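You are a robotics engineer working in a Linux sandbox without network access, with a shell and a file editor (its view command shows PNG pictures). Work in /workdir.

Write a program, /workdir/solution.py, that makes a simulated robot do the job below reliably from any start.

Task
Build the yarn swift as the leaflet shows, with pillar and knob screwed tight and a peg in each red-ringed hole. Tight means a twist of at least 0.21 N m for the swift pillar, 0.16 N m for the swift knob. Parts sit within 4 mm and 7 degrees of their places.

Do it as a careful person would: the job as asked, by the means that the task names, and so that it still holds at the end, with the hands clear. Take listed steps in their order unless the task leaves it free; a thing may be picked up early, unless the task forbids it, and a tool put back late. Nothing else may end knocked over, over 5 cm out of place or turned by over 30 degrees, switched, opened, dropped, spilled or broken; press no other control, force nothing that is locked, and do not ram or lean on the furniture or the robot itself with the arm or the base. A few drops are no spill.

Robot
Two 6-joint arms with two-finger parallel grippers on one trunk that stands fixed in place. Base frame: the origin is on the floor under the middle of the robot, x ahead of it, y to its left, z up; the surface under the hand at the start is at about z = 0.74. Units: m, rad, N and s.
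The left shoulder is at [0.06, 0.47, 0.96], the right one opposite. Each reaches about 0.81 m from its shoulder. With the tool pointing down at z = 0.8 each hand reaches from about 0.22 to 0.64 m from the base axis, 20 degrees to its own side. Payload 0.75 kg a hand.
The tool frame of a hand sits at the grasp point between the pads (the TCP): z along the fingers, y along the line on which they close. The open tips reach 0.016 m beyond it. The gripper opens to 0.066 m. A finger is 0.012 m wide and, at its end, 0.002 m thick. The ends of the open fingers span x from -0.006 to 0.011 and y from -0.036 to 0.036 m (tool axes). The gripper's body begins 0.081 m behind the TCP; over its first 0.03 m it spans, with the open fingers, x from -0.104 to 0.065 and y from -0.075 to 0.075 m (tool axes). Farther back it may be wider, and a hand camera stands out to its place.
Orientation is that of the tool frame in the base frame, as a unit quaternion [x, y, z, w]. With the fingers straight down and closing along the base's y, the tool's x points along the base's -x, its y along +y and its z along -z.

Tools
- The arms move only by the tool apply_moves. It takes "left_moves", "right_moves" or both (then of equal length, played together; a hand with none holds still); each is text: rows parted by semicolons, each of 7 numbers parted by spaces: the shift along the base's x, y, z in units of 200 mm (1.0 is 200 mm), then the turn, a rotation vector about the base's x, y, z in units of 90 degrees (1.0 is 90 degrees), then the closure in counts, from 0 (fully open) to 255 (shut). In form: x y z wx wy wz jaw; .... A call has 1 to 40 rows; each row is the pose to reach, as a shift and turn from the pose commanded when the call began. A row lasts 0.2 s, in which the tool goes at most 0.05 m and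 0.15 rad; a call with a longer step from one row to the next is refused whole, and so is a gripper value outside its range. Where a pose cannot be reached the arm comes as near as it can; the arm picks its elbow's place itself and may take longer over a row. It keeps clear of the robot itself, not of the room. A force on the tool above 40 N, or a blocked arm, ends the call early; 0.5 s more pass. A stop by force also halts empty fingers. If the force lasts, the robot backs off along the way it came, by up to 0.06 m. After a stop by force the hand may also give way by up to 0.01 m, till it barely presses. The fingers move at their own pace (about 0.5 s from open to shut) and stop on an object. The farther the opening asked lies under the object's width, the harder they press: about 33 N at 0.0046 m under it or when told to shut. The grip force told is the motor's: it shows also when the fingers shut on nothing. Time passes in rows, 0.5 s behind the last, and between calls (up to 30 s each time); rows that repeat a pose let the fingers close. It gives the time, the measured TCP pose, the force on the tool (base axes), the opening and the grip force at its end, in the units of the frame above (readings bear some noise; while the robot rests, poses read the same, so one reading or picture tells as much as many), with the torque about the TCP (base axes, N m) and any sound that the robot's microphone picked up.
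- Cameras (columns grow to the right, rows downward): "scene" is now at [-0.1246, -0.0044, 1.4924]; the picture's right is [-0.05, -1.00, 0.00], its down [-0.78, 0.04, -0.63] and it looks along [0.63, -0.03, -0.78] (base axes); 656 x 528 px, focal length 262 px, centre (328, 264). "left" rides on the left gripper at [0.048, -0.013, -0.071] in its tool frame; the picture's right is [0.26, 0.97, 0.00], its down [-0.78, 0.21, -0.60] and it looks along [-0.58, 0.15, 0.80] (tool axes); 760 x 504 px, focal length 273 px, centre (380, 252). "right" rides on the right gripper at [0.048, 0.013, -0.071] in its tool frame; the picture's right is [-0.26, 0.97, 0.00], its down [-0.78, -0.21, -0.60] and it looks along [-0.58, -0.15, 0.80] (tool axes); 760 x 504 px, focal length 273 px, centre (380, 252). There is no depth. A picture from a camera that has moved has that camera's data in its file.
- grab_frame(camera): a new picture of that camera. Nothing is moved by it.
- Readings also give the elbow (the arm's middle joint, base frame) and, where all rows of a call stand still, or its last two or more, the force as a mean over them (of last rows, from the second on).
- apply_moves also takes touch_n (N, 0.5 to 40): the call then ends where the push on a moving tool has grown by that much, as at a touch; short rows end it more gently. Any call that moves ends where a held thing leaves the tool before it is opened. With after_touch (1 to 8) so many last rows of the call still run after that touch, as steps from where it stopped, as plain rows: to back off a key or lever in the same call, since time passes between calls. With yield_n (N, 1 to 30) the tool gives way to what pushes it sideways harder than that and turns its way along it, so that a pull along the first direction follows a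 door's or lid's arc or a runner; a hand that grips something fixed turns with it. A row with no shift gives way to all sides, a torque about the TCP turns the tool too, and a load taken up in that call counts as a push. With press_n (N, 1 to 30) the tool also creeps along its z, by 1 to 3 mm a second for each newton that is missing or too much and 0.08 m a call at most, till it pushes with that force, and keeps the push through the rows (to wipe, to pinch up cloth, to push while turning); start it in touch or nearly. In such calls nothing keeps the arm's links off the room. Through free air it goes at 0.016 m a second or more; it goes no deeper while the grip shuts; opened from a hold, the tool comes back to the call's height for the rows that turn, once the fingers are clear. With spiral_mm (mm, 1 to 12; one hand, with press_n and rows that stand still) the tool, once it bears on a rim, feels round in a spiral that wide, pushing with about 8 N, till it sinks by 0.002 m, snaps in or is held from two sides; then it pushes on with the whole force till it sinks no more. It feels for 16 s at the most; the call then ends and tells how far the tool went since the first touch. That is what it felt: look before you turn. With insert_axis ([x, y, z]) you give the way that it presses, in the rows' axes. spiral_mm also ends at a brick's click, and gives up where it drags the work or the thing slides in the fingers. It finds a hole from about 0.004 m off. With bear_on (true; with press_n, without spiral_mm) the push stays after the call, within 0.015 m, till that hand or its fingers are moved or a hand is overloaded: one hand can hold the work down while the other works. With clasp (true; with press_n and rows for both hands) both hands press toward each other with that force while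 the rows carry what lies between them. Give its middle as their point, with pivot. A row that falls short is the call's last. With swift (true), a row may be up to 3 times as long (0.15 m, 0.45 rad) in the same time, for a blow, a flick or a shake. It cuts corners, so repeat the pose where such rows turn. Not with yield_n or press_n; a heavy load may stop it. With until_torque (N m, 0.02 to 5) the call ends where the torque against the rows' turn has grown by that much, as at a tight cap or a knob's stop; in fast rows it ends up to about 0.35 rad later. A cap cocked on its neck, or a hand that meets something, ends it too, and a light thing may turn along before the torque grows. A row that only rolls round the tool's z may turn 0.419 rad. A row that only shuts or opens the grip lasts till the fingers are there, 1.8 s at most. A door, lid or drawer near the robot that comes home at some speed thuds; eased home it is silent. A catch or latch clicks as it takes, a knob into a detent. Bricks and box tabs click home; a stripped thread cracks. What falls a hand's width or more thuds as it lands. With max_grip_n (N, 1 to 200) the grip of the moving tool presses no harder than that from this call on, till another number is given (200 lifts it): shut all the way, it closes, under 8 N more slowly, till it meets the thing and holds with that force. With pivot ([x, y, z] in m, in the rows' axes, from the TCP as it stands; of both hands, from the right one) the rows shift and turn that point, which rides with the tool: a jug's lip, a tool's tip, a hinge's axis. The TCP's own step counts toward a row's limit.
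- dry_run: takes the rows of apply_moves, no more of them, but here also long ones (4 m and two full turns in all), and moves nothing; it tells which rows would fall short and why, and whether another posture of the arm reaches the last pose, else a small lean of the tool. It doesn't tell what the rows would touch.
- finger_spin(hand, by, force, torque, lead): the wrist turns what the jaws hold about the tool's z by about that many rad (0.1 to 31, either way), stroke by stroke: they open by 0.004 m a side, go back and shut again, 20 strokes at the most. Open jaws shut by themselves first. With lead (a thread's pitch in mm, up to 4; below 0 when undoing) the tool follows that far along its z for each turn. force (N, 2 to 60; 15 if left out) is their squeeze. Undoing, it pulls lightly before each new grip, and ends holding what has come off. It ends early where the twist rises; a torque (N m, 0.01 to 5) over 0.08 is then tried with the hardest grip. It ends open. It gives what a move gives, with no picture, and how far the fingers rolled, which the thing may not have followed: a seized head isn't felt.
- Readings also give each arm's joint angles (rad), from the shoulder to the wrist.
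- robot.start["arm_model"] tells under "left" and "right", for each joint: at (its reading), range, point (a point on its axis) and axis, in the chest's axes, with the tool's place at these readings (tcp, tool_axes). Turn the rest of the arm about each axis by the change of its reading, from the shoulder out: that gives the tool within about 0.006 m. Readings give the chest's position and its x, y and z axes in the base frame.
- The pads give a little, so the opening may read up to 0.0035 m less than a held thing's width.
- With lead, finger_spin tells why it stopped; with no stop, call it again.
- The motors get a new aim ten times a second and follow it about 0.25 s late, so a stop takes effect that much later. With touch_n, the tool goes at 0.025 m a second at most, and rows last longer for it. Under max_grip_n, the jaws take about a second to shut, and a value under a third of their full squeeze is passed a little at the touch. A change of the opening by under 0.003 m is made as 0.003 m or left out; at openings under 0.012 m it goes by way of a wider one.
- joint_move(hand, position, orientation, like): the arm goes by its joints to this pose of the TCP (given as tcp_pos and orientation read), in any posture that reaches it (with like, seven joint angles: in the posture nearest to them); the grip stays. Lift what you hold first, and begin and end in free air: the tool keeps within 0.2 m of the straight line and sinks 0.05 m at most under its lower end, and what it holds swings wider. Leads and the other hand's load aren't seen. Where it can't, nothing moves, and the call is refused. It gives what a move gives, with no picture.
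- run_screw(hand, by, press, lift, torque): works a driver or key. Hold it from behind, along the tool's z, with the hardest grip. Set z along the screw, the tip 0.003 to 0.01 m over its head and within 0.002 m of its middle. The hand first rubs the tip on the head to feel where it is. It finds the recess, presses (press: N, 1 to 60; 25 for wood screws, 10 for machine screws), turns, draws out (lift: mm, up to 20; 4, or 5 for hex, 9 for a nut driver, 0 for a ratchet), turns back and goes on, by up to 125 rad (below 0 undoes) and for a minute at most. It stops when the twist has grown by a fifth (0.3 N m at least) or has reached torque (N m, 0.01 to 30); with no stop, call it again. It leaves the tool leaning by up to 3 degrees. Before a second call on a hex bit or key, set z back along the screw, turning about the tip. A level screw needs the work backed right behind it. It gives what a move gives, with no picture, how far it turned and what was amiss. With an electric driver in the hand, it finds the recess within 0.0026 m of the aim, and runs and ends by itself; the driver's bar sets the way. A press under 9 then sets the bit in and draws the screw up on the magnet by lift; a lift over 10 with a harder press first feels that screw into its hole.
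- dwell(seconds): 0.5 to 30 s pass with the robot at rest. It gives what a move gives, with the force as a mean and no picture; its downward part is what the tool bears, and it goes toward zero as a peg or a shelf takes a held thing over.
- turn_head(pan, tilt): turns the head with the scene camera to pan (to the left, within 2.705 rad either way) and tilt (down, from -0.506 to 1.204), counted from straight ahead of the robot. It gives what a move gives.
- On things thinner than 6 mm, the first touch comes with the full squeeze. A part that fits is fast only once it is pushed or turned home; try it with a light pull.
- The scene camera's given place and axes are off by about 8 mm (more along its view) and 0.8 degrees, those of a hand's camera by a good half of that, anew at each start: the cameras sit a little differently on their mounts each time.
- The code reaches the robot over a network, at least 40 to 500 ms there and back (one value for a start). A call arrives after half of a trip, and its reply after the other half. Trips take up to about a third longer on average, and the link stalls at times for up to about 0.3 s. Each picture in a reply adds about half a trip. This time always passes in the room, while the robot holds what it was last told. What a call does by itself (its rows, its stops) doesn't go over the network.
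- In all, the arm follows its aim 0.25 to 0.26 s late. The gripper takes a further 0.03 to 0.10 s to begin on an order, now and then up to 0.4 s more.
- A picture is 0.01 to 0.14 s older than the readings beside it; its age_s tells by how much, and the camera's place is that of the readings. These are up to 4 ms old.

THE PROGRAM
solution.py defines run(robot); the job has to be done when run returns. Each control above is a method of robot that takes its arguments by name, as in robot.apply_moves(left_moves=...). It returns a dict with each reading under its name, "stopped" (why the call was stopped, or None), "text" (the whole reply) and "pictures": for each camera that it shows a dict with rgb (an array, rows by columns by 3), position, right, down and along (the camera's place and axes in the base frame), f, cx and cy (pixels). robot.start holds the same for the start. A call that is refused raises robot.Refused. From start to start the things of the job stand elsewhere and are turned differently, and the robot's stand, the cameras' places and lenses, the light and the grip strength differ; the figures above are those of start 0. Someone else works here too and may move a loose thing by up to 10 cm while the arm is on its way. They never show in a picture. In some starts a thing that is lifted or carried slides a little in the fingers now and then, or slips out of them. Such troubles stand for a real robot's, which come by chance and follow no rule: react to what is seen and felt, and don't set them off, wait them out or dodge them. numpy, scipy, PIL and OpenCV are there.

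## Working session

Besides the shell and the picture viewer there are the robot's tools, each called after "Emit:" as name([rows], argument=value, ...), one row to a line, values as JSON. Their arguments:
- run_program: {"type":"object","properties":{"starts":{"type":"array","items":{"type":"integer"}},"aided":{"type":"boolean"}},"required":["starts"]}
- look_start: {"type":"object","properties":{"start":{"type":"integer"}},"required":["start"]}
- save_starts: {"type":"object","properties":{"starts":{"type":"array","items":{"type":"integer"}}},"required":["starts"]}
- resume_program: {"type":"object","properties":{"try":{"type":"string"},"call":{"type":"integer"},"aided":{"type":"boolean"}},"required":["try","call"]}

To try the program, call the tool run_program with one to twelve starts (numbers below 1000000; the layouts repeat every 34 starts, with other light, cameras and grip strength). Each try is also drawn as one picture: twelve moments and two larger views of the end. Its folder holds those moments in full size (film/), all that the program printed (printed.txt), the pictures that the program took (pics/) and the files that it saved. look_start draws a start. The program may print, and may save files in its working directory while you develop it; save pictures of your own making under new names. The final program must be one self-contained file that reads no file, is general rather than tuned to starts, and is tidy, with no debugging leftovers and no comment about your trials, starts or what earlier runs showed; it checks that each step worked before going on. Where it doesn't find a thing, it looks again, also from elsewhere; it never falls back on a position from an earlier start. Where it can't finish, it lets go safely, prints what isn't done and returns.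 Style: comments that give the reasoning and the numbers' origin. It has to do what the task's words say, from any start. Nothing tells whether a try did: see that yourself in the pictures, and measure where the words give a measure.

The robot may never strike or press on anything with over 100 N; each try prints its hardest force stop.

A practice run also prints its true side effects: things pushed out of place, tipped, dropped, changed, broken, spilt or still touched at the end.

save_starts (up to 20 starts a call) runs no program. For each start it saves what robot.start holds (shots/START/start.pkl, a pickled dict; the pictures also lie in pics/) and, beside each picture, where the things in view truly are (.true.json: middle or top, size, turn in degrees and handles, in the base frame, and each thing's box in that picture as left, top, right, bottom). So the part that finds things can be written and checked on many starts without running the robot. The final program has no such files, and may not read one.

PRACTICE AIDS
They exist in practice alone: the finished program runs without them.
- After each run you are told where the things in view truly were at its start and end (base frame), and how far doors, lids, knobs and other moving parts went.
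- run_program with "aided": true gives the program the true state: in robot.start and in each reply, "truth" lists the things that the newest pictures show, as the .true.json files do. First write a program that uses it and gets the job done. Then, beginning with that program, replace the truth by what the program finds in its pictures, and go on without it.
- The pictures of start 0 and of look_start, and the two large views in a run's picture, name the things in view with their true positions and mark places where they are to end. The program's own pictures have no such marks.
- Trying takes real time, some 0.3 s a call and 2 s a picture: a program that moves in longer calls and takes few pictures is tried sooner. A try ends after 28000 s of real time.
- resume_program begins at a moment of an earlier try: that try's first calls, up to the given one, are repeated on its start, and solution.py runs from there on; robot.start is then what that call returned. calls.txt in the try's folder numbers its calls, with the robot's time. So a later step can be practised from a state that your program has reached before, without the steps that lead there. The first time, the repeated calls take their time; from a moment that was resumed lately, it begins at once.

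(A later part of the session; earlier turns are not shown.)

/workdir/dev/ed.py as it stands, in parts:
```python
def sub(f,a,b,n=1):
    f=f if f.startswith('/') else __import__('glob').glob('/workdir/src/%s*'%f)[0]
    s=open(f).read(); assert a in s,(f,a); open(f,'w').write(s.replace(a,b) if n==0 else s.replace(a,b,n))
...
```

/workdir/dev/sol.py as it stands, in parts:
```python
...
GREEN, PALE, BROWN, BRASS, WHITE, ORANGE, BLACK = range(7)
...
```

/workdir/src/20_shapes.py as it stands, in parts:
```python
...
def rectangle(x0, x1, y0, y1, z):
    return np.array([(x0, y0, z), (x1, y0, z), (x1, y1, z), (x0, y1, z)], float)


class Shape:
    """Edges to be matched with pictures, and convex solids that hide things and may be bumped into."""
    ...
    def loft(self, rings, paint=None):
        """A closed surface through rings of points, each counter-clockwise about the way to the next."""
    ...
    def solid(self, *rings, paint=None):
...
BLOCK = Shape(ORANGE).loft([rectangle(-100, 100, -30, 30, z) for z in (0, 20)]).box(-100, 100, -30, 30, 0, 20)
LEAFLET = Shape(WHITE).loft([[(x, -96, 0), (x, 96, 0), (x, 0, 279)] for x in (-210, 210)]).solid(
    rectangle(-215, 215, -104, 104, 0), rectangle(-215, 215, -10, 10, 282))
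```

```bash
cd /workdir; cat src/40_* src/45_* src/50_*
```

```text
# ---------------------------------------------------------------- one arm

FULL_OPENING = 0.066
# The joints are springs (N m per rad) with dry friction, so a joint comes to rest short of its command.
# These figures were read off the force and angle readings; the arm refines the last two as it moves.
STIFFNESS = np.array([70, 185, 165, 43, 68, 7.0])
DEAD_BAND = np.array([5, 13, 7, 2, 3, 4]) * 1e-3
JITTER = np.array([1, 2.5, 3.5, 2, 3.5, 2]) * 1e-3  # stick and slip leave each joint this far off at random
DROOP = np.array([0, -3, -2.5, 0, 0, 0]) * 1e-3  # rad for each N m of the hand's weight
# The true angles differ from their readings by a constant, by some bending, and by a rest that wanders.
OFFSET_SIGMA = np.array([25, 25, 25, 40, 40, 40]) * 1e-3
BENDING_SIGMA = np.array([1, 3, 4, 8, 8, 1]) * 1e-3
WANDER_SIGMA = np.array([1.5, 1.5, 2, 3, 3, 3]) * 1e-3
# The joints' ranges, cut where the arm would leave the table's room, stretch out straight or fold onto itself.
LOWEST = np.array([-0.9, -1.7, CRANK + 0.15, -3.03, -1.8, -3.03])
HIGHEST = np.array([1.9, 1.21, 2.8, 3.03, 2.17, 3.03])


def joint_torques(side, q, force, point=np.zeros(3)):
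    """The torques that a force at a point of the tool puts on the joints."""
    T, twists = forward(side, q)
    return twists.T @ np.r_[force, np.cross(moved(T, point), force)]


class Arm:
    """Moves the true tool, which is neither where it is read to be nor where it is told to go."""

    def __init__(self, robot, belief, name):
        self.robot, self.belief, self.name, self.side = robot, belief, name, 1 if name == "right" else -1
        self.offset, self.bending, self.wander = map(belief.reserve, (OFFSET_SIGMA, BENDING_SIGMA, WANDER_SIGMA))
        self.reading = self.held = None
        self.note(robot.start)
        self.command, self.closure = self.reading, 0
        mount = inv(forward(self.side, self.reading)[0]) @ camera_pose(robot.start["pictures"][name])
        self.camera = Frame(self, mount, spread(4.5, 0.3))  # the task's figures for the mount
        # For each joint, its lead = bias + droop * weight + dead band * direction, as a small Kalman filter.
        self.leads = np.c_[np.zeros(6), DROOP, DEAD_BAND]
        self.lead_doubt = np.array([np.diag([0.005, 0.002, 0.4 * band]) ** 2 for band in DEAD_BAND])

    def note(self, reply):
        """Takes in new readings. The joints are read in steps of 1.5 mrad; the tool's place is finer."""
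        self.reply = reply
        self.width, self.torque = reply[self.name + "_width"], np.array(reply[self.name + "_torque"])
        q = np.delete(reply[self.name + "_joint angles"], 2)
        T, twists = forward(self.side, q)
        told = pose(reply[self.name + "_tcp_pos"], Rotation.from_quat(reply[self.name + "_orientation"]).as_rotvec())
        sigma = spread(0.15, 0.07)
        rows = adjoint(pose(-T[:3, 3])) @ twists / sigma[:, None]
        q = q + np.linalg.solve(rows.T @ rows + np.eye(6) / 0.0007 ** 2, rows.T @ (step_between(T, told) / sigma))
        if self.reading is not None:
            kept = np.exp(-norm(q - self.reading) / 1.5)
            self.belief.x[self.wander] *= kept
            self.belief.P[self.wander] *= kept
            self.belief.P[:, self.wander] *= kept
            self.belief.P[self.wander, self.wander] += np.diag(WANDER_SIGMA ** 2 * (1 - kept ** 2))
        self.reading, self.weight = q, self.weight_at(q)

    def load_at(self, q):
        if self.held is None:
            return np.zeros(6)
        return joint_torques(self.side, q, -self.held.weight * Z, moved(self.held.local(), self.held.shape.centre))

    def weight_at(self, q):
        return joint_torques(self.side, q, -11 * Z, -0.12 * Z) + self.load_at(q)

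    def error(self, weight):
        x = self.belief.x
        return x[self.offset] + x[self.wander] + x[self.bending] * weight

    def angles(self):
        return self.reading + self.error(self.weight)

    def pose(self):
        return forward(self.side, self.angles())[0]

    def twists(self):
        joints, twists = forward(self.side, self.angles())[1], np.zeros((6, len(self.belief.x)))
        twists[:, self.offset] = twists[:, self.wander] = joints
        twists[:, self.bending] = joints * self.weight
        return twists

    def strain(self, q):
        """A cost for each posture: it grows near a joint's end and near a straight wrist, and is infinite there."""
        told = q - self.error(self.weight)
        room = np.minimum(told - LOWEST, HIGHEST - told) / [0.1, 0.04, 0.1, 0.2, 0.08, 0.15]
        room = np.concatenate([room, abs(told[..., 4:5]) / 0.2], -1)
        return np.where(room.min(-1) > 1, np.sum(ramp(room, 3, 1) ** 2, -1), np.inf)

    def jump(self, q):
        """Goes by the joints through free air; unlike rows, this sets the command anew."""
        q = np.clip(q - self.error(self.weight_at(q)), LOWEST, HIGHEST)
        T = forward(self.side, q)[0]
        self.note(self.robot.joint_move(hand=self.name, position=T[:3, 3].tolist(), like=np.insert(q, 2, 0).tolist(),
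                                        orientation=Rotation.from_matrix(T[:3, :3]).as_quat().tolist()))
        self.command = q
        self.check_arrival()

    def check_arrival(self):
        if self.reply["stopped"] or "out of reach" in self.reply["text"]:
            # The motors then hold the arm where it is.
            self.command = self.reading + self.leads[:, 0] + self.leads[:, 1] * self.weight
            raise Trouble(f"the {self.name} arm did not get there: {self.reply['stopped'] or 'out of reach'}")

    def play(self, commands):
        """Sends the commands as rows, with more rows between those that lie too far apart."""
        rows, last = [], self.command
        for q in np.clip(commands, LOWEST, HIGHEST):
            step = step_between(forward(self.side, last)[0], forward(self.side, q)[0])
            turn = abs(q - last)[5] / 0.4 if abs(q - last)[:5].max() < 1e-9 else abs(q - last).sum() / 0.14
            rows += list(np.linspace(last, q, 2 + int(max(norm(step[:3]) / 0.046, turn)))[1:])
            last = q
        for first in range(0, len(rows), 40):
            start, part = forward(self.side, self.command)[0], rows[first:first + 40]
            steps = [step_between(start, forward(self.side, q)[0]) / np.repeat([0.2, np.pi / 2], 3) for q in part]
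            text = "; ".join(" ".join(f"{value:.6f}" for value in step) + f" {self.closure}" for step in steps)
            self.note(self.robot.apply_moves(**{self.name + "_moves": text}))
            self.command = part[-1]
            self.check_arrival()

    def follow(self, path, push=np.zeros(3), learn=True):
        """Goes through true joint angles, a row for each, with every joint told ahead by its lead.

        With a push (N), the joints are told further by what their springs need to exert it at the tool."""
        path = np.vstack([self.angles(), path])
        commands, directions = [], np.zeros(6)
        for k, q in enumerate(path[1:], 1):
            # A joint that has next to no way to go is told the middle of its dead band, and so stays put.
            way = path[min(k + 2, len(path) - 1)] - path[max(k - 3, 0)]
            directions = np.where(abs(way) > 0.0008, np.sign(way), directions)
            weight = self.weight_at(q)
            terms = np.c_[np.ones(6), weight, directions]
            sag = (joint_torques(self.side, q, push) - self.load_at(q)) / STIFFNESS
            commands.append(q - self.error(weight) + np.sum(self.leads * terms, 1) + sag)
        self.play(commands + commands[-1:] * 2)
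        for joint in np.flatnonzero(directions * learn):
            doubt, row = self.lead_doubt[joint], terms[joint]
            doubt[0, 0] += 0.001 ** 2 + 0.003 ** 2 * min(1, norm(path[-1] - path[0]))
            gain = doubt @ row / (row @ doubt @ row + JITTER[joint] ** 2)
            miss = self.command[joint] - self.reading[joint] - self.leads[joint] @ row - sag[joint]
            self.leads[joint] += gain * np.clip(miss, -0.02, 0.02)
            doubt -= np.outer(gain, row @ doubt)

    def angles_for(self, poses):
        return near_angles(self.side, np.reshape(poses, (-1, 4, 4)), self.angles())

    def slide(self, T, pace=0.012, **options):
        """Goes straight to a pose nearby, by so many metres a row at most, and slows down before it."""
        start = self.pose()
        step = step_between(start, T)
        count = 1 + int(1.5 * max(norm(step[:3]), norm(step[3:]) / 10) / pace)
        shares = np.sin(np.linspace(0, np.pi / 2, count + 1)[1:])
        back = pose(-start[:3, 3]) @ start
        self.follow(self.angles_for([pose(start[:3, 3] + s * step[:3], s * step[3:]) @ back for s in shares]), **options)

    def miss(self, T, point=np.zeros(3)):
        """How far a point of the tool is from where the pose T would have it, and the turn that is lacking."""
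        return step_between(self.pose() @ pose(point), T @ pose(point))

    def settle(self, T, point=np.zeros(3), within=0.4 * MM, tries=5):
        """Corrects until the point is sideways within the distance; height and lean matter less."""
        for _ in range(tries):
            miss = self.miss(T, point)
            if norm(miss[:2]) < within and abs(miss[2]) < 3 * within and norm(miss[3:]) < 30 * within:
                return
            self.slide(T)

    def press(self, force):
        self.follow([self.angles()], -force * Z, learn=False)

    def roll(self, angle):
        """Turns the last joint alone, clockwise as the hand sees it."""
        self.play([self.command + np.eye(6)[5] * self.side * angle] * 2)

    def twist(self, readings=0):
        """The clockwise torque on the last joint, its friction included: as last read, or the mean of new readings."""
        torques = [self.robot.dwell(seconds=0.5)[self.name + "_torque"] for _ in range(readings)] or [self.torque]
        return -np.mean(torques, 0) @ forward(self.side, self.reading)[0][:3, 2]

    def grip(self, width):
        self.closure = int(np.clip(round(255 * (1 - width / FULL_OPENING)), 0, 255))
        self.play([self.command] * 3)


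# ---------------------------------------------------------------- the parts and how they can be held

TIP = np.array([3.4, 0, 14.7])  # the middle of a finger's end, in the tool's axes (mm)


@dataclass(eq=False)
class Grip:
    tool: np.ndarray  # the tool's pose in the part's axes
    width: float
    cost: float


def grip(point, in_tool, lean, width, cost=0.0):
    """The grip that has a point of the part at a given place between the fingers (mm, degrees)."""
    return Grip(tool_pose(np.array(point) * MM, 0, lean * DEG) @ pose(-np.array(in_tool) * MM), width * MM, cost)


def bar_grips(width):
    """Beside the notch, so that the fingers clear the bar that crosses there. Leaning gives a longer reach."""
    return [grip((along, 0, 7), TIP, lean, width, cost)
            for along, lean, cost in ((31, 0, 0), (-33, 0, 0.2), (31, -25, 0.5), (-33, 20, 0.4), (-33, 40, 0.8))]


def flat_grips(width, height, leans):
    """For a low round part, with the fingers' lower corners at the given height."""
    return [grip((0, 0, height + abs(5 * np.sin(lean * DEG))), TIP * [lean != 0, 1, 1], lean, width, abs(lean) / 50)
            for lean in leans]


def lying(height, tilt):
    return pose(Z * height * MM) @ turned(Y, tilt * DEG)


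class Thing(Frame):
    """A part with its weight (N), its grips, the poses it can rest in, and the turns that leave it looking alike."""

    def __init__(self, room, name, shape, symmetry, weight=0.0, grips=(), rests=()):
        super().__init__(room, np.eye(4), np.ones(6))
        self.name, self.shape, self.balls, self.weight, self.grips = name, shape, shape.balls(), weight, grips
        self.rests, self.round = [np.eye(4), *rests], symmetry > 2
        self.spins = np.array([turned(Z, k * 2 * np.pi / symmetry) for k in range(symmetry)])
        self.known = False

    def middle(self):
        return moved(self.pose(), self.shape.centre)

    def root(self):
        """The thing itself, or the one at the bottom of those that it is built onto."""
        return self.parent.root() if isinstance(self.parent, Thing) else self


def make_things(room):
    # The pillar lies on its side. A grip at 45 degrees or so to its axis can hold it both lying and standing.
    pillar_grips = [grip((0, 0, 27), (0, 0, 9), 0, 30)] + [
        grip((0, 0, 24), (3, 0, 8), lean, 30, cost) for lean, cost in ((25, 0.3), (55, 0.5), (-42, 0.5), (90, 0), (-90, 0), (-65, 0.3))]
    peg_grips = [grip((0, 0, 48), (3, 0, 8), lean, 16, cost) for lean, cost in ((10, 0.1), (25, 0), (40, 0), (55, 0.2), (-40, 0.3), (90, 0), (-90, 0))]
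    return [Thing(room, "studded foot", STUDDED_FOOT, 2, 1.1, bar_grips(36)),
            Thing(room, "cross foot", CROSS_FOOT, 2, 1.1, bar_grips(36)),
            Thing(room, "pillar", PILLAR, 24, 0.35, pillar_grips, [lying(15, 88.8)]),
            Thing(room, "bearing ring", RING, 24, 0.1, flat_grips(34, 2, (0, 20, 40))),
            Thing(room, "lower arm", LOWER_BAR, 2, 1.0, bar_grips(30)),
            Thing(room, "upper arm", UPPER_BAR, 2, 1.0, bar_grips(30)),
            Thing(room, "knob", KNOB, 24, 0.1, flat_grips(28, 5, (0, 20, 40))),
            Thing(room, "peg block", BLOCK, 2),
            Thing(room, "leaflet", LEAFLET, 2),
            *(Thing(room, f"peg {number}", PEG, 24, 0.1, peg_grips, [lying(7.7, 89.2)]) for number in (1, 2, 3, 4))]


# ---------------------------------------------------------------- the workplace

ON_TABLE = spread((0, 0, 0.2), (0.1, 0.1, 0))  # how truly a thing lies on the table


class Cell:
    """The robot, the things, and the pictures that keep track of them."""

    def __init__(self, robot):
        self.robot, self.belief = robot, Belief()
        self.room = Room(self.belief)
        self.left, self.right = self.arms = [Arm(robot, self.belief, name) for name in ("left", "right")]
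        self.things = make_things(self.room)
        (self.foot, self.cross, self.pillar, self.ring, self.lower, self.upper, self.knob,
         self.block, self.leaflet, *self.pegs) = self.things
        for arm in self.arms:
            self.find_fingers(arm, View(robot.start["pictures"][arm.name]))

    def find_fingers(self, arm, view):
        """Where the fingers appear tells how the camera sits on the hand."""
        T, _, covariance = self.belief.expect(arm, arm.camera)
        match = match_shape(view, fingers_shape(arm.width), T, covariance, [])
        found = match is not None and match.support > 0.8
        if found:
            self.belief.absorb(arm, arm.camera, match)
        return found

    def match(self, view, camera, thing):
        """A bar is matched together with the one that crosses it, as their ends are often out of view."""
        back, shape, members = inv(camera.pose()), thing.shape, [thing]
        for mate in (self.cross, self.upper):
            if mate.parent is thing:
                shape, members = shape.joined(mate.shape, mate.local()), [thing, mate]
        others = [(other.shape, back @ other.pose(), MM) for other in self.things if other.known and other not in members]
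        others += [(fingers_shape(arm.width), back @ arm.pose(), 0.7 * MM) for arm in self.arms if arm.camera is camera]
        T, _, covariance = self.belief.expect(thing, camera)
        return match_shape(view, shape, T, covariance, others)

    def confirm(self, view, camera, thing):
        """True if the picture shows the thing about where it is believed to be, which is then refined."""
        match = self.match(view, camera, thing)
        if match is None:
            return None
        good = match.support > 0.62 and match.weakest > 0.5 and (match.colour > 0.5 or thing is self.ring) and match.surprise < 5
        if good:
            self.belief.absorb(thing, camera, match)
        return good

    def confirm_moved(self, view, camera, thing):
        """The same for a thing that may have slid in the fingers, or been nudged along with what it rides on."""
        before = self.belief.P.copy()
        if thing.parent in self.arms:
            thing.loosen(spread((6, 0.5, 6), (4, 12, 4)))
        else:
            thing.root().loosen(spread((5, 5, 0), (0, 0, 5)))
        good = self.confirm(view, camera, thing)
        if not good:
            self.belief.P = before
        return good

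    def look(self, arm, *wanted):
        """Refines all things near the hand in a new picture. True if it shows those that are wanted."""
        view = View(self.robot.grab_frame(camera=arm.name)["pictures"][arm.name])
        eye = arm.camera.pose()[:3, 3]
        sizes = {thing: thing.shape.radius / norm(thing.middle() - eye) for thing in self.things
                 if thing.known and thing is not self.leaflet and norm(thing.middle() - eye) < 0.4}
        seen = {thing: self.confirm(view, arm.camera, thing) for thing in sorted(sizes, key=sizes.get, reverse=True)}
        return all([seen.get(thing) or self.confirm_moved(view, arm.camera, thing) for thing in wanted])

    def require(self, arm, *wanted):
        if not self.look(arm, *wanted):
            raise Trouble(f"the {arm.name} camera does not show the {' and the '.join(t.name for t in wanted)} as expected")

    def obstacles(self, *left_out):
        return [(t.shape, t.pose()) for t in self.things if t.known and t not in left_out]
```

```bash
cd /workdir; cat src/60_* src/70_* src/75_*
```

```text
# ---------------------------------------------------------------- planning moves

SPARE = 0.016  # the fingers open by this much more than a part is wide
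FAR = 0.04  # gaps are measured up to this size


def gaps_to(obstacles, points, radii):
    """For each row of balls, the smallest gap between them and the obstacles."""
    gaps = np.full(len(points), FAR)
    lows = points[..., 2] - radii
    for shape, T in obstacles:
        corners = moved(T, np.vstack(shape.corners))
        rows, balls = np.nonzero(lows < corners[:, 2].max() + FAR)
        near = norm(points[rows, balls] - moved(T, shape.centre), axis=1) < shape.radius + radii[balls] + FAR
        rows, balls = rows[near], balls[near]
        np.minimum.at(gaps, rows, shape.distance(moved(inv(T), points[rows, balls])) - radii[balls])
    return gaps


def clearance(arm, q, opening, obstacles, load=np.zeros((0, 4))):
    """For each posture, the smallest gap that hand, forearm and load (balls in the tool's axes) leave."""
    T, elbow = linkage(arm.side, q)
    balls = np.vstack([hand_balls(arm.side, opening), load])
    wrist = moved(T, -HAND_LENGTH * Z[None])
    points = np.concatenate([moved(T, balls[:, :3]), wrist + np.c_[[0.2, 0.4, 0.6]] * (elbow[:, None] - wrist)], 1)
    radii = np.r_[balls[:, 3], [0.045] * 3]
    # The fingers' ends may come down to the table. The robot keeps its hands 47 mm from the edge of its platform
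    # and 125 mm from the arm's column, as dry_run tells.
    table = points[..., 2] - radii - TABLE + np.where(radii > 0, 0, 6 * MM)
    platform = np.hypot(np.maximum(points[..., 0] - 0.18, 0), np.maximum(points[..., 2] - 0.76, 0)) - radii - 0.048
    column = norm(points[:, :-3, :2] - shoulder(arm.side)[:2], axis=2) - radii[:-3] - 0.125
    return np.min([gaps_to(obstacles, points, radii), table.min(1), platform.min(1), column.min(1)], 0)


def best_posture(arm, tools, opening, obstacles, lift=0.06):
    """The cost of the best of the tool poses, and its joint angles; the hand comes straight down onto it."""
    q = backward(arm.side, tools).reshape(-1, 6)
    tools = np.tile(tools, (2, 1, 1))
    # Fingers that close aslant would roll a lying part away.
    cost = arm.strain(q) + abs(q[:, 3:]) @ [0.2, 0, 0.05] + 0.3 * (q[:, 4] < 0) + np.where(abs(tools[:, 2, 1]) < 0.2, 3 * abs(tools[:, 2, 1]), np.inf)
    q, tools, cost = (values[np.isfinite(cost)] for values in (q, tools, cost))
    if not len(q):
        return np.inf, None
    path = np.array([q] + [near_angles(arm.side, raised(tools, share * lift), q) for share in (0.4, 1)])
    gap = clearance(arm, path.reshape(-1, 6), opening, obstacles).reshape(3, -1).min(0)
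    cost += arm.strain(path[1:]).max(0) + np.where(gap > 1.5 * MM, 4 * MM / np.maximum(gap, MM), np.inf)
    return cost.min(), q[cost.argmin()]


def viewing_posture(arm, T, long, obstacles):
    """Joint angles from which the hand's camera sees a place beyond the fingers, a long thing lying across the picture."""
    across = heading(T[:3, 1]) + np.array([-30, 0, 30, 150, 180, 210]) * DEG
    for yaws, lean in itertools.product([across] * long + [np.arange(12) * 30 * DEG], np.array([0, 20, 35, 50]) * DEG):
        tools = np.array([tool_pose(T[:3, 3], yaw, lean) @ pose(-0.17 * Z) for yaw in yaws])
        cost, q = best_posture(arm, tools, FULL_OPENING, obstacles, 0.02)
        if cost < 1.5:
            return q
    return None


def hold_cost(arm, thing, hold, T, obstacles):
    return hold.cost + best_posture(arm, T @ thing.spins @ hold.tool, hold.width + SPARE, obstacles)[0]


def free_route(arm, goal, obstacles, load):
    """Joint angles to pass through on the way to the goal: as few as keep hand and load clear of everything."""
    start = arm.angles()

    def vias(q):
        T = forward(arm.side, q)[0]
        inward = unit((shoulder(arm.side) - T[:3, 3]) * [1, 1, 0])
        poses = np.array([pose(pull * inward + max(0, height - T[2, 3]) * Z) @ T
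                          for height in (0.88, 0.94, 1.0, 1.06) for pull in (0, 0.05, 0.11)])
        options = near_angles(arm.side, poses, q)
        return [[]] + [[via] for via in options[np.isfinite(arm.strain(options))] if norm(via - q) > 0.05]

    def sampled(corners):
        return np.vstack([np.linspace(a, b, 2 + int(abs(b - a).max() / 0.04)) for a, b in zip(corners, corners[1:])])

    ends = clearance(arm, np.array([start, goal]), arm.width, obstacles, load)
    routes = [np.array([start, *first, *last, goal]) for first in vias(start) for last in vias(goal)]
    best, widest = None, -np.inf
    for route in sorted(routes, key=lambda r: norm(np.diff(r[:, :3], axis=0), axis=1).sum() + 0.1 * len(r)):
        path = sampled(route)
        # The gap is to grow from what it is at the two ends to 3 cm, as the joints sag and cut corners.
        from_ends = norm(path[:, None] - route[[0, -1]], axis=2)
        wanted = np.minimum(0.03, (ends + 0.1 * from_ends).min(1) - 2 * MM)
        spare = (clearance(arm, path, arm.width, obstacles, load) - wanted).min()
        if spare > widest:
            best, widest = route, spare
        if spare > 0:
            break
    if widest < -0.015:
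        raise Trouble(f"there is no clear way for the {arm.name} arm")
    return best[1:]


def plan_carry(arms, thing, goal_costs, obstacles, spots):
    """The first stage of the cheapest way to bring a thing to its goal, setting it down twice at most.

    goal_costs has the cost of each arm and grip at the goal. Gives the arm, the grip and the spot, if any."""
    holds = [(arm, hold) for arm in arms for hold in thing.grips]
    first = np.array([hold_cost(arm, thing, hold, thing.pose(), obstacles) for arm, hold in holds])
    last = np.array([goal_costs.get(pair, np.inf) for pair in holds])
    best = ((first + last).min(), holds[(first + last).argmin()], None)
    if best[0] > 4 and len(spots):
        costs = np.array([[extra + hold_cost(arm, thing, hold, T, obstacles) for arm, hold in holds] for T, extra in spots])
        there, onward = first + costs, (costs + last).min(1)
        onward = np.minimum(onward, (costs + (costs + onward[:, None]).min(0)).min(1) + 3)
        total = there + onward[:, None] + 3
        spot, pair = np.unravel_index(total.argmin(), total.shape)
        best = min(best, (total.min(), holds[pair], spots[spot][0]), key=lambda option: option[0])
    if not np.isfinite(best[0]):
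        raise Trouble(f"no hand can take the {thing.name} where it has to go")
    return *best[1], best[2]


# ---------------------------------------------------------------- handling one part

class Handler(Cell):
    """Takes parts, carries them and sets them down."""

    def load(self, arm):
        return np.zeros((0, 4)) if arm.held is None else np.c_[moved(arm.held.local(), arm.held.balls[:, :3]), arm.held.balls[:, 3]]

    def travel(self, arm, goal):
        for via in free_route(arm, goal, self.obstacles(arm.held), self.load(arm)):
            # Short stages keep joint_move on the line that was checked. It refuses to end on a straight wrist.
            stages = 1 + int(abs(via - arm.angles())[:5].max() / 1.2)
            line = np.linspace(arm.angles(), via, 41)
            line = line[abs(line[:, 4]) > 0.15]
            for q in line[np.linspace(0, len(line) - 1, stages + 1).round().astype(int)[1:]]:
                arm.jump(q)

    def park(self, arm):
        """Off to its own side, clear of the other arm and of the head's view."""
        home = backward(arm.side, tool_pose((0.36, -0.58 * arm.side, 1.03))[None])[0, 0]
        if norm(arm.angles() - home) > 0.3:
            self.travel(arm, home)

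    def hover(self, arm, q, height):
        """Brings the hand to a height above the pose that it has at these joint angles."""
        self.park(self.arms[arm is self.left])
        self.travel(arm, near_angles(arm.side, raised(forward(arm.side, q)[0], height)[None], q)[0])

    def take(self, arm, thing, hold):
        opening = hold.width + SPARE
        _, q = best_posture(arm, thing.pose() @ thing.spins @ hold.tool, opening, self.obstacles(thing))
        tool = inv(thing.pose()) @ forward(arm.side, q)[0]
        arm.grip(opening)
        self.hover(arm, q, 0.06)
        for height in (0.025, 0):
            if not self.look(arm, thing):
                raise Trouble(f"the {thing.name} is not where it was")
            arm.slide(raised(thing.pose() @ tool, height))
        arm.settle(thing.pose() @ tool, within=MM, tries=2)
        arm.grip(0)
        # The pads give, and the fingers taper, so the opening reads up to 3.5 mm less than the part's width.
        if not -5 * MM < arm.width - hold.width < 2.5 * MM:
            raise Trouble(f"the fingers shut to {arm.width / MM:.0f} mm on the {thing.name}")
        arm.held = thing
        thing.hand_over(arm)
        thing.loosen(spread((1, 2, 1), (1.5, 2, 3)))
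        thing.pin(moved(tool, TIP * MM), Y, 0, 0.4 * MM)
        arm.slide(raised(arm.pose(), 0.05))
        if not self.look(arm, thing):
            raise Trouble(f"the {thing.name} is not seen in the fingers")

    def bring(self, arm, T, height, roll=None):
        """Carries the held thing to a height above the pose T, turned as suits the arm. Gives that turn."""
        thing = arm.held
        _, q = best_posture(arm, T @ thing.spins @ inv(thing.local()), arm.width + SPARE, self.obstacles(thing), height)
        if q is None:
            raise Trouble(f"the {thing.name} cannot be brought there as it is held")
        if roll is not None:
            q[5] = roll
        spin = inv(T) @ forward(arm.side, q)[0] @ thing.local()
        if thing.round:
            spin = turned(Z, heading(spin[:3, 0]))
        self.hover(arm, q, height)
        return spin

    def let_go(self, arm):
        arm.held = None
        arm.grip(arm.width + SPARE)
        arm.slide(raised(arm.pose(), 0.06), 0.02)

    def put_down(self, arm, T):
        thing = arm.held
        spin = self.bring(arm, T, 0.05)
        self.look(arm, thing)
        tool = T @ spin @ inv(thing.local())
        arm.slide(raised(tool, 0.008))
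        arm.slide(raised(tool, -MM), 0.004, learn=False)
        thing.put(self.room, T, ON_TABLE + spread((3, 3, 0), (0, 0, 3)))
        self.let_go(arm)
        if not self.look(arm, thing):
            raise Trouble(f"the {thing.name} is not where it was put down")

    def spots(self, thing):
        """Free places on the table where the thing could be set down, each with a cost."""
        random = np.random.default_rng(0)
        places = random.uniform((0.30, -0.6, TABLE), (0.65, 0.6, TABLE), (300, 3))
        poses = np.array([pose(place, Z * random.uniform(0, 2 * np.pi)) @ thing.rests[k % len(thing.rests)]
                          for k, place in enumerate(places)])
        gaps = gaps_to(self.obstacles(thing), moved(poses, thing.balls[:, :3]), thing.balls[:, 3])
        return [(T, 0) for T in poses[gaps > 0.03][:80]]

    def fetch(self, thing, goal_costs):
        """Gets the thing into a hand and a grip that suit its goal, by way of the table if need be."""
        for _ in range(3):
            arm, hold, spot = plan_carry(self.arms, thing, goal_costs, self.obstacles(thing), self.spots(thing))
            self.take(arm, thing, hold)
            if spot is None:
                return arm
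            self.put_down(arm, spot)
        raise Trouble(f"the {thing.name} could not be got into a fitting grip")

    def goal_costs(self, thing, T):
        return {(arm, hold): hold_cost(arm, thing, hold, T, self.obstacles(thing)) for arm in self.arms for hold in thing.grips}




# ---------------------------------------------------------------- joining parts

PITCH = 1.25 * MM  # of both threads, from how far the pillar sinks in a turn
ROLL_END = 2.8  # a stroke of the last joint runs from minus to plus this angle
PLAY = spread((0.3, 0.3, 0.2), (0.5, 0.5, 0.7))  # how truly a fitted part sits


class Fitter(Handler):
    """Puts parts onto and into each other."""

    def line_up(self, arm, base, place, entry, roll=None):
        """Brings the held part just above where it starts to enter the base, that far above its place on it.

        Gives the tool's pose for each height of the part above that place, as it is believed at the time."""
        thing = arm.held
        spin = self.bring(arm, base.pose() @ place, entry + 0.04, roll)

        def tool(height):
            return raised(base.pose() @ place @ spin, height) @ inv(thing.local())

        for height in (entry + 0.009, entry + 0.003):
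            self.require(arm, thing, self.foot if base is self.pillar else base)
            arm.slide(tool(height))
        arm.settle(tool(entry + 0.003), thing.local()[:3, 3])
        return tool

    def sink(self, arm, tool, height):
        """Lowers the held part to a height, but never by more than 8 mm past what stops it. Gives the height reached."""
        point = arm.held.local()[:3, 3]
        now = -arm.miss(tool(0), point)[2]
        while now > height + 1.5 * MM:
            before = now
            arm.slide(tool(max(height - 2 * MM, now - 0.008)), 0.004, learn=False)
            now = -arm.miss(tool(0), point)[2]
            if before - now < MM:
                break
        return now

    def work_in(self, arm, tool, height):
        """Lowers the held part, and circles it under a light push where it catches. Gives the height reached."""
        now = self.sink(arm, tool, height)
        for radius in (1.5 * MM, 2.5 * MM, 3.5 * MM):
            if now < height + 1.5 * MM:
                break
            circling = [pose(radius * min(1, (16 - k) / 4) * turned(Z, k * np.pi / 5)[:3, 0]) for k in range(17)]
            arm.follow(arm.angles_for(circling @ tool(now - 0.004)), learn=False)
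            now = self.sink(arm, tool, height)
        return now

    def regrip(self, arm, thing, level):
        """Takes a part that is on its thread anew, with the last joint turned back and its axis on the part's.

        Gives the torque that the joint's own friction shows."""
        arm.press(0)
        arm.grip(0.046)
        arm.roll(-ROLL_END - 0.1 - arm.side * arm.reading[5])
        arm.roll(0.1)
        idle = arm.twist(3)
        self.require(arm, thing.root(), thing)
        # The pads lie a little off the joint's axis, toward the camera.
        T = tool_pose(moved(thing.pose(), level * Z), heading(-arm.pose()[:3, 0])) @ pose(-MM * X)
        arm.slide(T)
        arm.settle(T, within=0.8 * MM, tries=3)
        arm.grip(0)
        return idle

    def run_down(self, arm, height, idle):
        """One stroke, in short steps where the seat may be near. True if the twist rose."""
        arm.press(8)
        while arm.side * arm.reading[5] < ROLL_END - 0.1:
            step = min(np.clip((height - 0.9 * MM) / PITCH * 2 * np.pi, 0.25, 1.4), ROLL_END - arm.side * arm.reading[5])
            arm.roll(step)
            height -= step / (2 * np.pi) * PITCH
            if arm.twist() > idle + 0.14:
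                return True
        return False
```

```bash
cd /workdir; for f in dev/ex.py dev/hook.py dev/dv.py dev/ed.py dev/build.py dev/t27.py dev/t28.py dev/tile.py solution.py; do echo "#### $f"; cat $f; done; ls runs | tail -30
```

```text
#### dev/ex.py
from hook import *
spy(Cell); trace(Handler,'take','put_down','bring')
def fetch(c,t,goal):
    for _ in range(3):
        try: return c.fetch(t,goal())
        except Trouble as e:
            print('TROUBLE',e)
            for a in c.arms: c.park(a)
            c.robot.grab_frame(camera='scene'); from_truth(c,c.robot.truth,only=t)
def start(robot):
    c=Fitter(robot); L,R=c.arms
    from_truth(c,robot.truth)
    for a in c.arms: c.park(a)
    for a,views in((R,[([.42,-.42,.93],0,0),([.40,-.08,.90],20,15)]),(L,[([.40,.1,.92],-90,0),([.40,.3,.95],0,0)])):
        for p,yaw,lean in views:
            c.travel(a,a.angles_for(tool_pose(p,yaw*DEG,lean*DEG))[0]); c.look(a)
        c.park(a)
    return c
def seat(c,t,base,place,entry,sigma):
    a=fetch(c,t,lambda:c.goal_costs(t,base.pose()@place))
    tool=c.line_up(a,base,place,entry); P=t.local()[:3,3]; state(a,tool(entry+.003),'near',P)
    print('sunk to',c.sink(a,tool,0)); state(a,tool(0),'down',P)
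    t.put(base,place,sigma); c.foot.loosen(spread((1,1,0),(0,0,1))); c.let_go(a); c.look(a,t)
def screw(c,a,p,base,place,entry,thread,level,n=14):
    robot=c.robot
    def tr(): robot.grab_frame(camera='scene'); tell(c,p.name,'studded')
    tool=c.line_up(a,base,place,entry,roll=-2.8*a.side); P=p.local()[:3,3]; state(a,tool(entry+.003),'near',P)
    h=c.sink(a,tool,thread); state(a,tool(0),'down',P); idle=.05; tr()
    for stroke in range(8):
        rose=c.run_down(a,h,idle); state(a,None,'rolled %s %.2f'%(rose,a.twist())); tr()
        if stroke==0: h=-a.miss(tool(0),P)[2]; a.held=None
        else: h-=.001
        c.foot.loosen(spread((2,2,0),(0,0,4))); p.put(base,raised(place,h),spread((.4,.4,1),(.5,.5,.1)))
        if rose and a.side*a.reading[5]<2.2: break
        idle=c.regrip(a,p,level); h=p.local()[2,3]-place[2,3]; state(a,None,'regrip idle %.3f h %.2f'%(idle,h*1000))
        if rose: break
    a.press(10)
    for k in range(n):
        a.roll(.04); state(a,None,'  tight %.2f %.2f'%(a.twist(),a.twist(3))); tr()
    a.press(0); c.let_go(a); c.look(a,p); print(where(p),p.local()[2,3]*1000)
def slip_on(c,t,base,place,entry,sigma=PLAY):
    a=fetch(c,t,lambda:c.goal_costs(t,base.pose()@place))
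    tool=c.line_up(a,base,place,entry); P=t.local()[:3,3]; state(a,tool(entry+.003),'near',P)
    print('sunk to',c.sink(a,tool,0)); state(a,tool(0),'down',P)
    print('worked to',c.work_in(a,tool,0)); state(a,tool(0),'down',P)
    c.foot.loosen(spread((1,1,0),(0,0,1))); c.look(a,t); state(a,tool(0),'looked',P); a.press(0)
    t.put(base,place,sigma+spread((0,0,2),0)); c.let_go(a); c.look(a,t); print(where(t),t.local()[:3,3]*1000); tell(c,t.name.split()[-1],'studded')
#### dev/hook.py
"""development wrappers: logging, overlays, truth"""
from dv import *
import sol,os
class Rec:
    def __init__(s,robot):
        s.r=robot; s.start=robot.start; s.Refused=robot.Refused; s.n=0; s.truth=robot.start.get('truth'); s.log=[]; s.clock=0; s.pic=None
    def __getattr__(s,name):
        if name.startswith('__') or name=='r': raise AttributeError(name)
        f=getattr(s.r,name)
        def call(**kw):
            try: out=f(**kw)
            except s.Refused as e:
                print('   !! REFUSED after',s.n,name,e,{k:np.round(v,3) if isinstance(v,list) else v for k,v in kw.items()}); raise
            s.n+=1; s.log.append((name,kw,out))
            if out.get('truth'): s.truth=out['truth']
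            if name=='grab_frame': s.pic=out['pictures'][kw['camera']]
            s.clock=out.get('clock',s.clock)
            extra={k:v for k,v in out.items() if not(k.startswith('left_') or k.startswith('right_') or k in('text','pictures','truth','clock','chest position','chest axes','head pan, tilt','stopped','arm_model','taken') or 'allow a turn' in k)}
            if extra or out.get('stopped'): print('   !! call',s.n,name,out.get('stopped'),extra)
            return out
        return call
    def save(s): pickle.dump((s.start,s.log),open('rec.pkl','wb'))
    def __getstate__(s): return {}
VERBOSE=True
SHORT=lambda t:{'studded foot':'foot','bearing ring':'ring','peg block':'block'}.get(t.name,t.name.replace('peg ','p').split()[0])
def spy(C):
    match,confirm,look=C.match,C.confirm,C.look
    def match_(self,view,camera,thing,*a,**k):
        m=match(self,view,camera,thing,*a,**k); self._m=m; self._e=self.belief.expect(thing,camera)[0]; return m
    def confirm_(self,view,camera,thing,*a,**k):
        ok=confirm(self,view,camera,thing,*a,**k); m=self._m
        if m is not None:
            d=np.linalg.norm((m.T[:3,3]-self._e[:3,3]))*1000
            self.__dict__.setdefault('_seen',[]).append((thing,m,ok,d))
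        return ok
    def look_(self,arm,*a,**k):
        self._seen=[]; out=look(self,arm,*a,**k); report(self,arm); return out
    C.match,C.confirm,C.look=match_,confirm_,look_
def report(self,arm):
    r=self.robot
    if VERBOSE: print('   look',r.n,arm.name[0],' | '.join('%s%s %d/%d/%d z%.1f d%.1f'%('' if ok else '**',SHORT(t),m.support*100,m.weakest*100,m.colour*100,m.surprise,d) for t,m,ok,d in self._seen))
    back=inv(arm.camera.pose()); F=(fingers_shape(arm.width),back@arm.pose(),.7e-3)
    oth=lambda t:[(o.shape,back@o.pose(),MM) for o in self.things if o.known and o is not t]+[F]
    im=draw(r.pic,[(t.shape,m.T,oth(t),None if ok else (0,255,255)) for t,m,ok,d in self._seen],1.25)
    os.makedirs('ov',exist_ok=True); cv2.imwrite('ov/%03d.jpg'%r.n,im,[cv2.IMWRITE_JPEG_QUALITY,90])
def from_truth(cell,truth,sig=2,only=None):
    pegs=iter(cell.pegs)
    for t in truth:
        c=np.array(t['centre']); yaw=t['yaw']*DEG; n=t['name']; T=pose([c[0],c[1],TABLE],Z*yaw)
        th={'studded swift foot':cell.foot,'cross foot':cell.cross,'bearing ring':cell.ring,'swift knob':cell.knob,'swift pillar':cell.pillar,'peg block':cell.block,'leaflet':cell.leaflet}.get(n)
        if n=='swift arm': th=cell.lower if t['tilt']<90 else cell.upper
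        if n=='yarn peg': th=next(pegs); T=raised(T,.004)
        if n=='swift pillar' and t['tilt']>45: T=T@pose([.0445,0,0],Z*np.pi)@cell.pillar.rests[1]
        if th is None or (only and th is not only): continue
        th.put(cell.room,T,ON_TABLE+spread((sig,sig,0),(0,0,1))+(spread(0,(1,1,0)) if n=='yarn peg' else 0)); th.known=True
def tell(cell,*names):
    for t in cell.robot.truth:
        if any(n in t['name'] for n in names): print('   truth',t['name'],t['centre'],t['yaw'],t['tilt'],t['foot_top_z'])
def where(t):
    T=t.pose(); return '%s at %s yaw %.1f tilt %.1f'%(t.name,np.round(T[:3,3]*1000,1),heading(T[:3,0])/DEG,np.arccos(min(1,T[2,2]))/DEG)
def state(arm,T=None,tag='',point=np.zeros(3)):
    m=arm.miss(T,point)*1000 if T is not None else None
    print(tag,arm.name[0],'#%d t=%.0f'%(arm.robot.n,arm.robot.clock),'tcp',np.round(arm.pose()[:3,3]*1000,1),'miss',None if m is None else np.round(m,1),'lead',np.round((arm.command-arm.reading)*1000),'F',arm.reply[arm.name+'_wrist_force'],'T',arm.reply[arm.name+'_torque'],'w',arm.width)
def checkpoint(cell,name):
    pickle.dump(cell,open('/workdir/dev/cp_%s.pkl'%name,'wb')); print('== checkpoint',name,'after call',cell.robot.n); 
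sol.CROSSED_FEET=None
def restore(robot,name):
    cell=pickle.load(open('/workdir/dev/cp_%s.pkl'%name,'rb')); cell.robot=robot
    for t,n in zip(cell.things,make_things(Room(Belief()))): t.shape,t.balls,t.grips,t.rests=n.shape,n.balls,n.grips,n.rests
    for a in cell.arms: a.robot=robot
    return cell

def trace(C,*names):
    for n in names:
        def wrap(f,n=n):
            def g(self,*a,**k):
                def show(v):
                    if isinstance(v,(Thing,Arm)): return v.name
                    if isinstance(v,Grip): return 'grip(lean %.0f at %s)'%(np.arctan2(v.tool[0,2],-v.tool[2,2])/DEG,np.round(v.tool[:3,3]*1000))
                    if isinstance(v,np.ndarray) and v.shape==(4,4): return 'T%s z%s'%(np.round(v[:3,3]*1000),np.round(v[:3,2],1))
                    return '' if isinstance(v,(dict,list)) or callable(v) else str(v)
                print('>> %s #%d t=%.0f'%(n,self.robot.n,self.robot.clock),' '.join(show(v) for v in a)); return f(self,*a,**k)
            return g
        setattr(C,n,wrap(getattr(C,n)))
def relsd(c,f,b):
    T,rows=c.belief.relative(f,b); return np.sqrt(np.diag(rows@c.belief.P@rows.T))*1000
#### dev/dv.py
import sys,pickle,time; sys.path.insert(0,'/workdir/dev')
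from sol import *
np.set_printoptions(precision=2,suppress=True,linewidth=200)
def draw(pic,items,s=1.5,gamma=0.75,others=()):
    v=View(pic); im=cv2.resize(pic['rgb'][:,:,::-1],None,fx=s,fy=s,interpolation=cv2.INTER_CUBIC); im=(255*(im/255.)**gamma).astype(np.uint8)
    for it in items:
        shape,T=it[:2]; o=Outline(v,shape,T,it[2] if len(it)>2 else others); col=it[3] if len(it)>3 else None
        for p,k in zip(o.pixels,o.rim): cv2.circle(im,tuple(np.round(((p+0.5)*s-0.5)*16).astype(int)),12,col or ((0,0,255) if k else (255,128,0)),-1,cv2.LINE_AA,4)
    return im
def sheet(ims,cols,out='/workdir/dev/t.png'):
    ims=list(ims); h=max(i.shape[0] for i in ims); w=max(i.shape[1] for i in ims)
    ims=[np.pad(i,((0,h-i.shape[0]),(0,w-i.shape[1]),(0,0))) for i in ims]
    while len(ims)%cols: ims.append(ims[0]*0)
    cv2.imwrite(out,np.vstack([np.hstack(ims[i:i+cols]) for i in range(0,len(ims),cols)]))
SIDE={'left':-1,'right':1}
def Q(rd,h): return np.delete(np.array(rd[h+'_joint angles']),2)
#### dev/ed.py
def sub(f,a,b,n=1):
    f=f if f.startswith('/') else __import__('glob').glob('/workdir/src/%s*'%f)[0]
    s=open(f).read(); assert a in s,(f,a); open(f,'w').write(s.replace(a,b) if n==0 else s.replace(a,b,n))
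def between(f,a,b,new):
    f=f if f.startswith('/') else __import__('glob').glob('/workdir/src/%s*'%f)[0]
    s=open(f).read(); i=s.index(a); j=s.index(b,i) if b else len(s); open(f,'w').write(s[:i]+new+s[j:])
#### dev/build.py
import glob,sys
src=''.join(open(f).read() for f in sorted(glob.glob('/workdir/src/*.py')))
open('/workdir/dev/sol.py','w').write(src)
#### dev/t27.py
from dv import *
D=pickle.load(open('scenes.pkl','rb')); ims=[]
for s,pic,tr in D:
    t0=time.time(); v=View(pic); C=camera_pose(pic); table=find_table(v,C); oth=[]; txt=''; items=[]
    th={t.name:t for t in make_things(Room(Belief()))}
    for n in ('leaflet','cross foot','cross foot','upper arm','upper arm','peg block','pillar','knob','bearing ring'):
        t=th[n]; g=seek(v,C,t.shape,t.rests[-1:],oth,table); res=[]
        for T in g:
            Tc=inv(C)@T; B=np.kron(np.eye(2),T[:3,:3].T); sg=3+t.shape.radius*60; cov=B@np.diag(spread((sg,sg,4),(.6,.6,5))**2)@B.T
            m=match_shape(v,t.shape,Tc,cov,oth)
            if m: res.append(m)
        if not res: txt+=' %s NONE'%n; continue
        m=max(res,key=Match.merit); txt+=' %s %d:%d/%d/%d'%(n[:3],len(g),m.support*100,m.weakest*100,m.colour*100)
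        items.append((t.shape,m.T,list(oth))); oth.append((t.shape,m.T,1e-3))
        if n=='peg block':
            for x in (-.075,-.025,.025,.075): oth.append((PEG,m.T@pose([x,0,.004]),1e-3))
    print(s,'%.1fs'%(time.time()-t0),txt,'front %.3f'%min(x for x in np.arange(.1,.5,.002) if inside(table,np.array([x,0]))>0))
    c=v.project(moved(inv(C),np.array([.56,-.04,.74]))); im=draw(pic,items,1.7,1); x,y=(c*1.7).astype(int); ims.append(im[max(0,y-240):y+150,max(0,x-310):x+310])
sheet(ims,3)
#### dev/t28.py
from dv import *
D=pickle.load(open('scenes.pkl','rb')); ims=[]
for s,pic,tr in D:
    t0=time.time(); v=View(pic); C=camera_pose(pic); table=find_table(v,C); oth=[]; txt=''; items=[]
    th={t.name:t for t in make_things(Room(Belief()))}
    for n in ('leaflet','cross foot','cross foot','upper arm','upper arm'):
        t=th[n]; g=seek(v,C,t.shape,t.rests[-1:],oth,table); res=[]
        for T in g:
            Tc=inv(C)@T; B=np.kron(np.eye(2),T[:3,:3].T); sg=3+t.shape.radius*60; cov=B@np.diag(spread((sg,sg,8),(.8,.8,5))**2)@B.T
            m=match_shape(v,t.shape,Tc,cov,oth)
            if m: res.append(m)
        m=max(res,key=Match.merit); oth.append((t.shape,m.T,1e-3)); p=(C@m.T)[:3,3]
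        near=min(tr,key=lambda x:norm(x['centre'][:2]-p[:2])) if tr else None
        if n=='leaflet': txt+=' lea %d/%d %s %.0f'%(m.support*100,m.weakest*100,np.round(p,3),heading((C@m.T)[:3,0])/DEG)
        else: txt+='  %s %.3f (%s)'%(n[:3],notch_contrast(v,t.shape,m.T),near and 'up' if near and near['tilt']<90 else near and 'down')
    print(s,txt)
#### dev/tile.py
import sys,cv2,numpy as np
# usage: tile.py out cols scale files...
out,cols,sc=sys.argv[1],int(sys.argv[2]),float(sys.argv[3])
ims=[]
for f in sys.argv[4:]:
    im=cv2.imread(f); im=cv2.resize(im,(int(760*sc),int(504*sc)),interpolation=cv2.INTER_AREA if sc<1 else cv2.INTER_CUBIC)
    cv2.putText(im,f.split('/')[-1],(5,18),0,0.6,(0,0,255),2); ims.append(im)
while len(ims)%cols: ims.append(ims[0]*0)
cv2.imwrite(out,np.vstack([np.hstack(ims[i:i+cols]) for i in range(0,len(ims),cols)]))
#### solution.py
import sys; sys.path.insert(0,'/workdir/dev')
from ex import *
def run(robot):
    robot=Rec(robot)
    try: go(robot)
    finally: robot.save()
def go(robot):
    c=Fitter(robot); L,R=c.arms
    for a in c.arms: c.park(a)
    robot.grab_frame(camera='scene'); from_truth(c,robot.truth)
    for a,things in((R,[c.cross,c.upper,c.lower]),(L,[c.foot,c.block,c.pillar,c.knob,c.ring])):
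        for t in things:
            if not t.known: print('unseen',t.name); continue
            q=viewing_posture(a,pose(t.shape.centre*Z)@t.pose(),t.shape.radius>.09,c.obstacles())
            if q is None: print('no view',t.name); continue
            c.travel(a,q); robot.grab_frame(camera=a.name)
        c.park(a)
012_start5
013_start5
014_start5
015_start5
016_start5
017_start5
018_start5
019_start5
020_start5
021_start5
022_start5
023_start5
024_start5
025_start5
026_start5
027_start5
028_start5
029_start5
030_start0
030_start1
030_start10
030_start11
030_start2
030_start3
030_start4
030_start5
030_start6
030_start7
030_start8
030_start9
```

```bash
cd /workdir; export OMP_NUM_THREADS=1; cat > /tmp/e.py <<'E'
import sys; sys.path.insert(0,'/workdir/dev')
from ed import *
sub('20','''LEAFLET = Shape(WHITE).loft([[(x, -96, 0), (x, 96, 0), (x, 0, 279)] for x in (-210, 210)]).solid(
    rectangle(-215, 215, -104, 104, 0), rectangle(-215, 215, -10, 10, 282))''','''TENT = np.array([[(x, -96, 0), (x, 96, 0), (x, 0, 279)] for x in (-210, 210)])
LEAFLET = Shape(WHITE).loft(TENT).solid(*TENT)''')
sub('60','[across] * long','[across] * bool(long)')
E
python3 /tmp/e.py; python3 dev/build.py; cd dev; python3 t28.py; python3 t27.py
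```

```text
0  lea 87/86 [ 0.96 -0.01  0.75] 102  cro 0.218 (up)  cro 0.029 (down)  upp 0.014 (down)  upp 0.151 (up)
1  lea 83/83 [0.85 0.04 0.72] -103  cro 0.022 (None)  cro 0.208 (None)  upp 0.178 (None)  upp 0.006 (None)
2  lea 83/84 [ 0.84 -0.14  0.73] -82  cro 0.258 (up)  cro 0.015 (down)  upp 0.129 (up)  upp 0.009 (down)
3  lea 84/71 [ 0.9  -0.07  0.73] 92  cro 0.007 (down)  cro 0.193 (up)  upp 0.004 (down)  upp 0.144 (up)
4  lea 89/88 [ 0.84 -0.03  0.72] -100  cro 0.025 (down)  cro 0.180 (up)  upp 0.012 (down)  upp 0.119 (up)
5  lea 78/59 [0.7  0.06 0.75] -84  cro 0.143 (up)  cro 0.020 (down)  upp 0.142 (up)  upp 0.015 (down)
6  lea 88/87 [0.84 0.07 0.72] 80  cro 0.199 (up)  cro 0.024 (down)  upp 0.013 (down)  upp 0.127 (up)
7  lea 78/72 [ 0.83 -0.01  0.75] 104  cro 0.005 (None)  cro 0.168 (None)  upp 0.007 (None)  upp 0.160 (None)
8  lea 74/66 [0.8  0.16 0.73] -90  cro 0.026 (down)  cro 0.206 (up)  upp 0.164 (up)  upp 0.017 (down)
9  lea 80/80 [ 0.84 -0.07  0.72] -101  cro 0.215 (up)  cro 0.019 (down)  upp 0.010 (down)  upp 0.118 (up)
10  lea 77/78 [0.77 0.03 0.73] -82  cro 0.017 (down)  cro 0.187 (up)  upp 0.153 (up)  upp 0.005 (down)
11  lea 67/50 [ 0.8  -0.14  0.72] -73  cro 0.023 (None)  cro 0.230 (None)  upp 0.142 (None)  upp 0.018 (None)
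0 2.2s  lea 4:87/82/72 cro 4:95/89/97 cro 4:91/74/99 upp 4:92/89/84 upp 4:89/85/85 peg 4:88/83/94 pil 4:100/94/73 kno 4:100/94/100 bea 4:89/83/94 front 0.350
1 2.5s  lea 4:74/70/66 cro 4:97/92/99 cro 4:95/91/99 upp 4:93/91/80 upp 4:93/91/79 peg 4:92/87/97 pil 4:97/85/59 kno 4:100/94/100 bea 4:86/82/98 front 0.254
2 2.8s  lea 4:85/84/76 cro 4:90/82/98 cro 4:90/61/99 upp 4:88/83/81 upp 4:88/81/88 peg 4:88/83/96 pil 4:97/92/73 kno 4:100/95/99 bea 4:86/84/95 front 0.252
3 2.3s  lea 4:81/67/84 cro 4:96/93/98 cro 2:88/80/97 upp 4:93/91/86 upp 4:87/87/81 peg 4:90/89/97 pil 4:92/86/72 kno 4:100/93/91 bearing ring NONE front 0.340
4 2.0s  lea 4:78/72/77 cro 4:99/95/96 cro 4:95/88/97 upp 4:94/86/79 upp 4:90/89/86 peg 4:92/87/94 pil 4:92/87/69 kno 4:100/95/99 bea 4:77/67/91 front 0.224
5 2.2s  lea 4:78/59/89 cro 4:95/89/96 cro 4:98/95/99 upp 4:92/90/89 upp 4:90/88/91 peg 4:98/95/96 pil 4:95/86/79 kno 4:100/93/100 bea 4:86/80/99 front 0.238
6 2.3s  lea 4:76/71/79 cro 4:96/92/93 cro 4:97/92/99 upp 4:89/86/85 upp 4:82/76/84 peg 4:91/89/95 pil 4:78/71/55 kno 4:100/93/99 bea 4:80/78/98 front 0.334
7 2.6s  lea 4:77/69/85 cro 4:97/90/99 cro 2:92/86/96 upp 4:86/82/90 upp 4:85/81/86 peg 4:95/92/96 pil 4:93/87/76 kno 4:100/92/100 bea 4:86/79/96 front 0.286
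8 3.0s  lea 4:78/64/59 cro 4:86/78/96 cro 4:83/63/97 upp 4:79/78/82 upp 4:81/80/80 peg 4:95/92/95 pil 4:97/90/73 kno 4:100/94/100 bea 4:89/84/99 front 0.208
9 2.5s  lea 4:78/73/84 cro 4:97/93/99 cro 4:98/90/98 upp 4:95/94/88 upp 4:93/86/79 peg 4:96/92/98 pil 4:100/94/69 kno 4:100/94/99 bea 4:79/76/98 front 0.240
10 2.1s  lea 4:72/67/91 cro 4:99/95/99 cro 4:93/90/97 upp 4:64/64/85 upp 4:93/91/89 peg 4:93/91/98 pil 4:96/92/69 kno 4:100/95/99 bea 4:93/88/96 front 0.196
11 2.5s  lea 4:68/47/68 cro 4:97/93/98 cro 4:98/88/96 upp 4:90/89/85 upp 4:92/89/91 peg 4:88/86/98 pil 4:97/92/73 kno 4:100/95/99 bea 4:80/73/98 front 0.246
```

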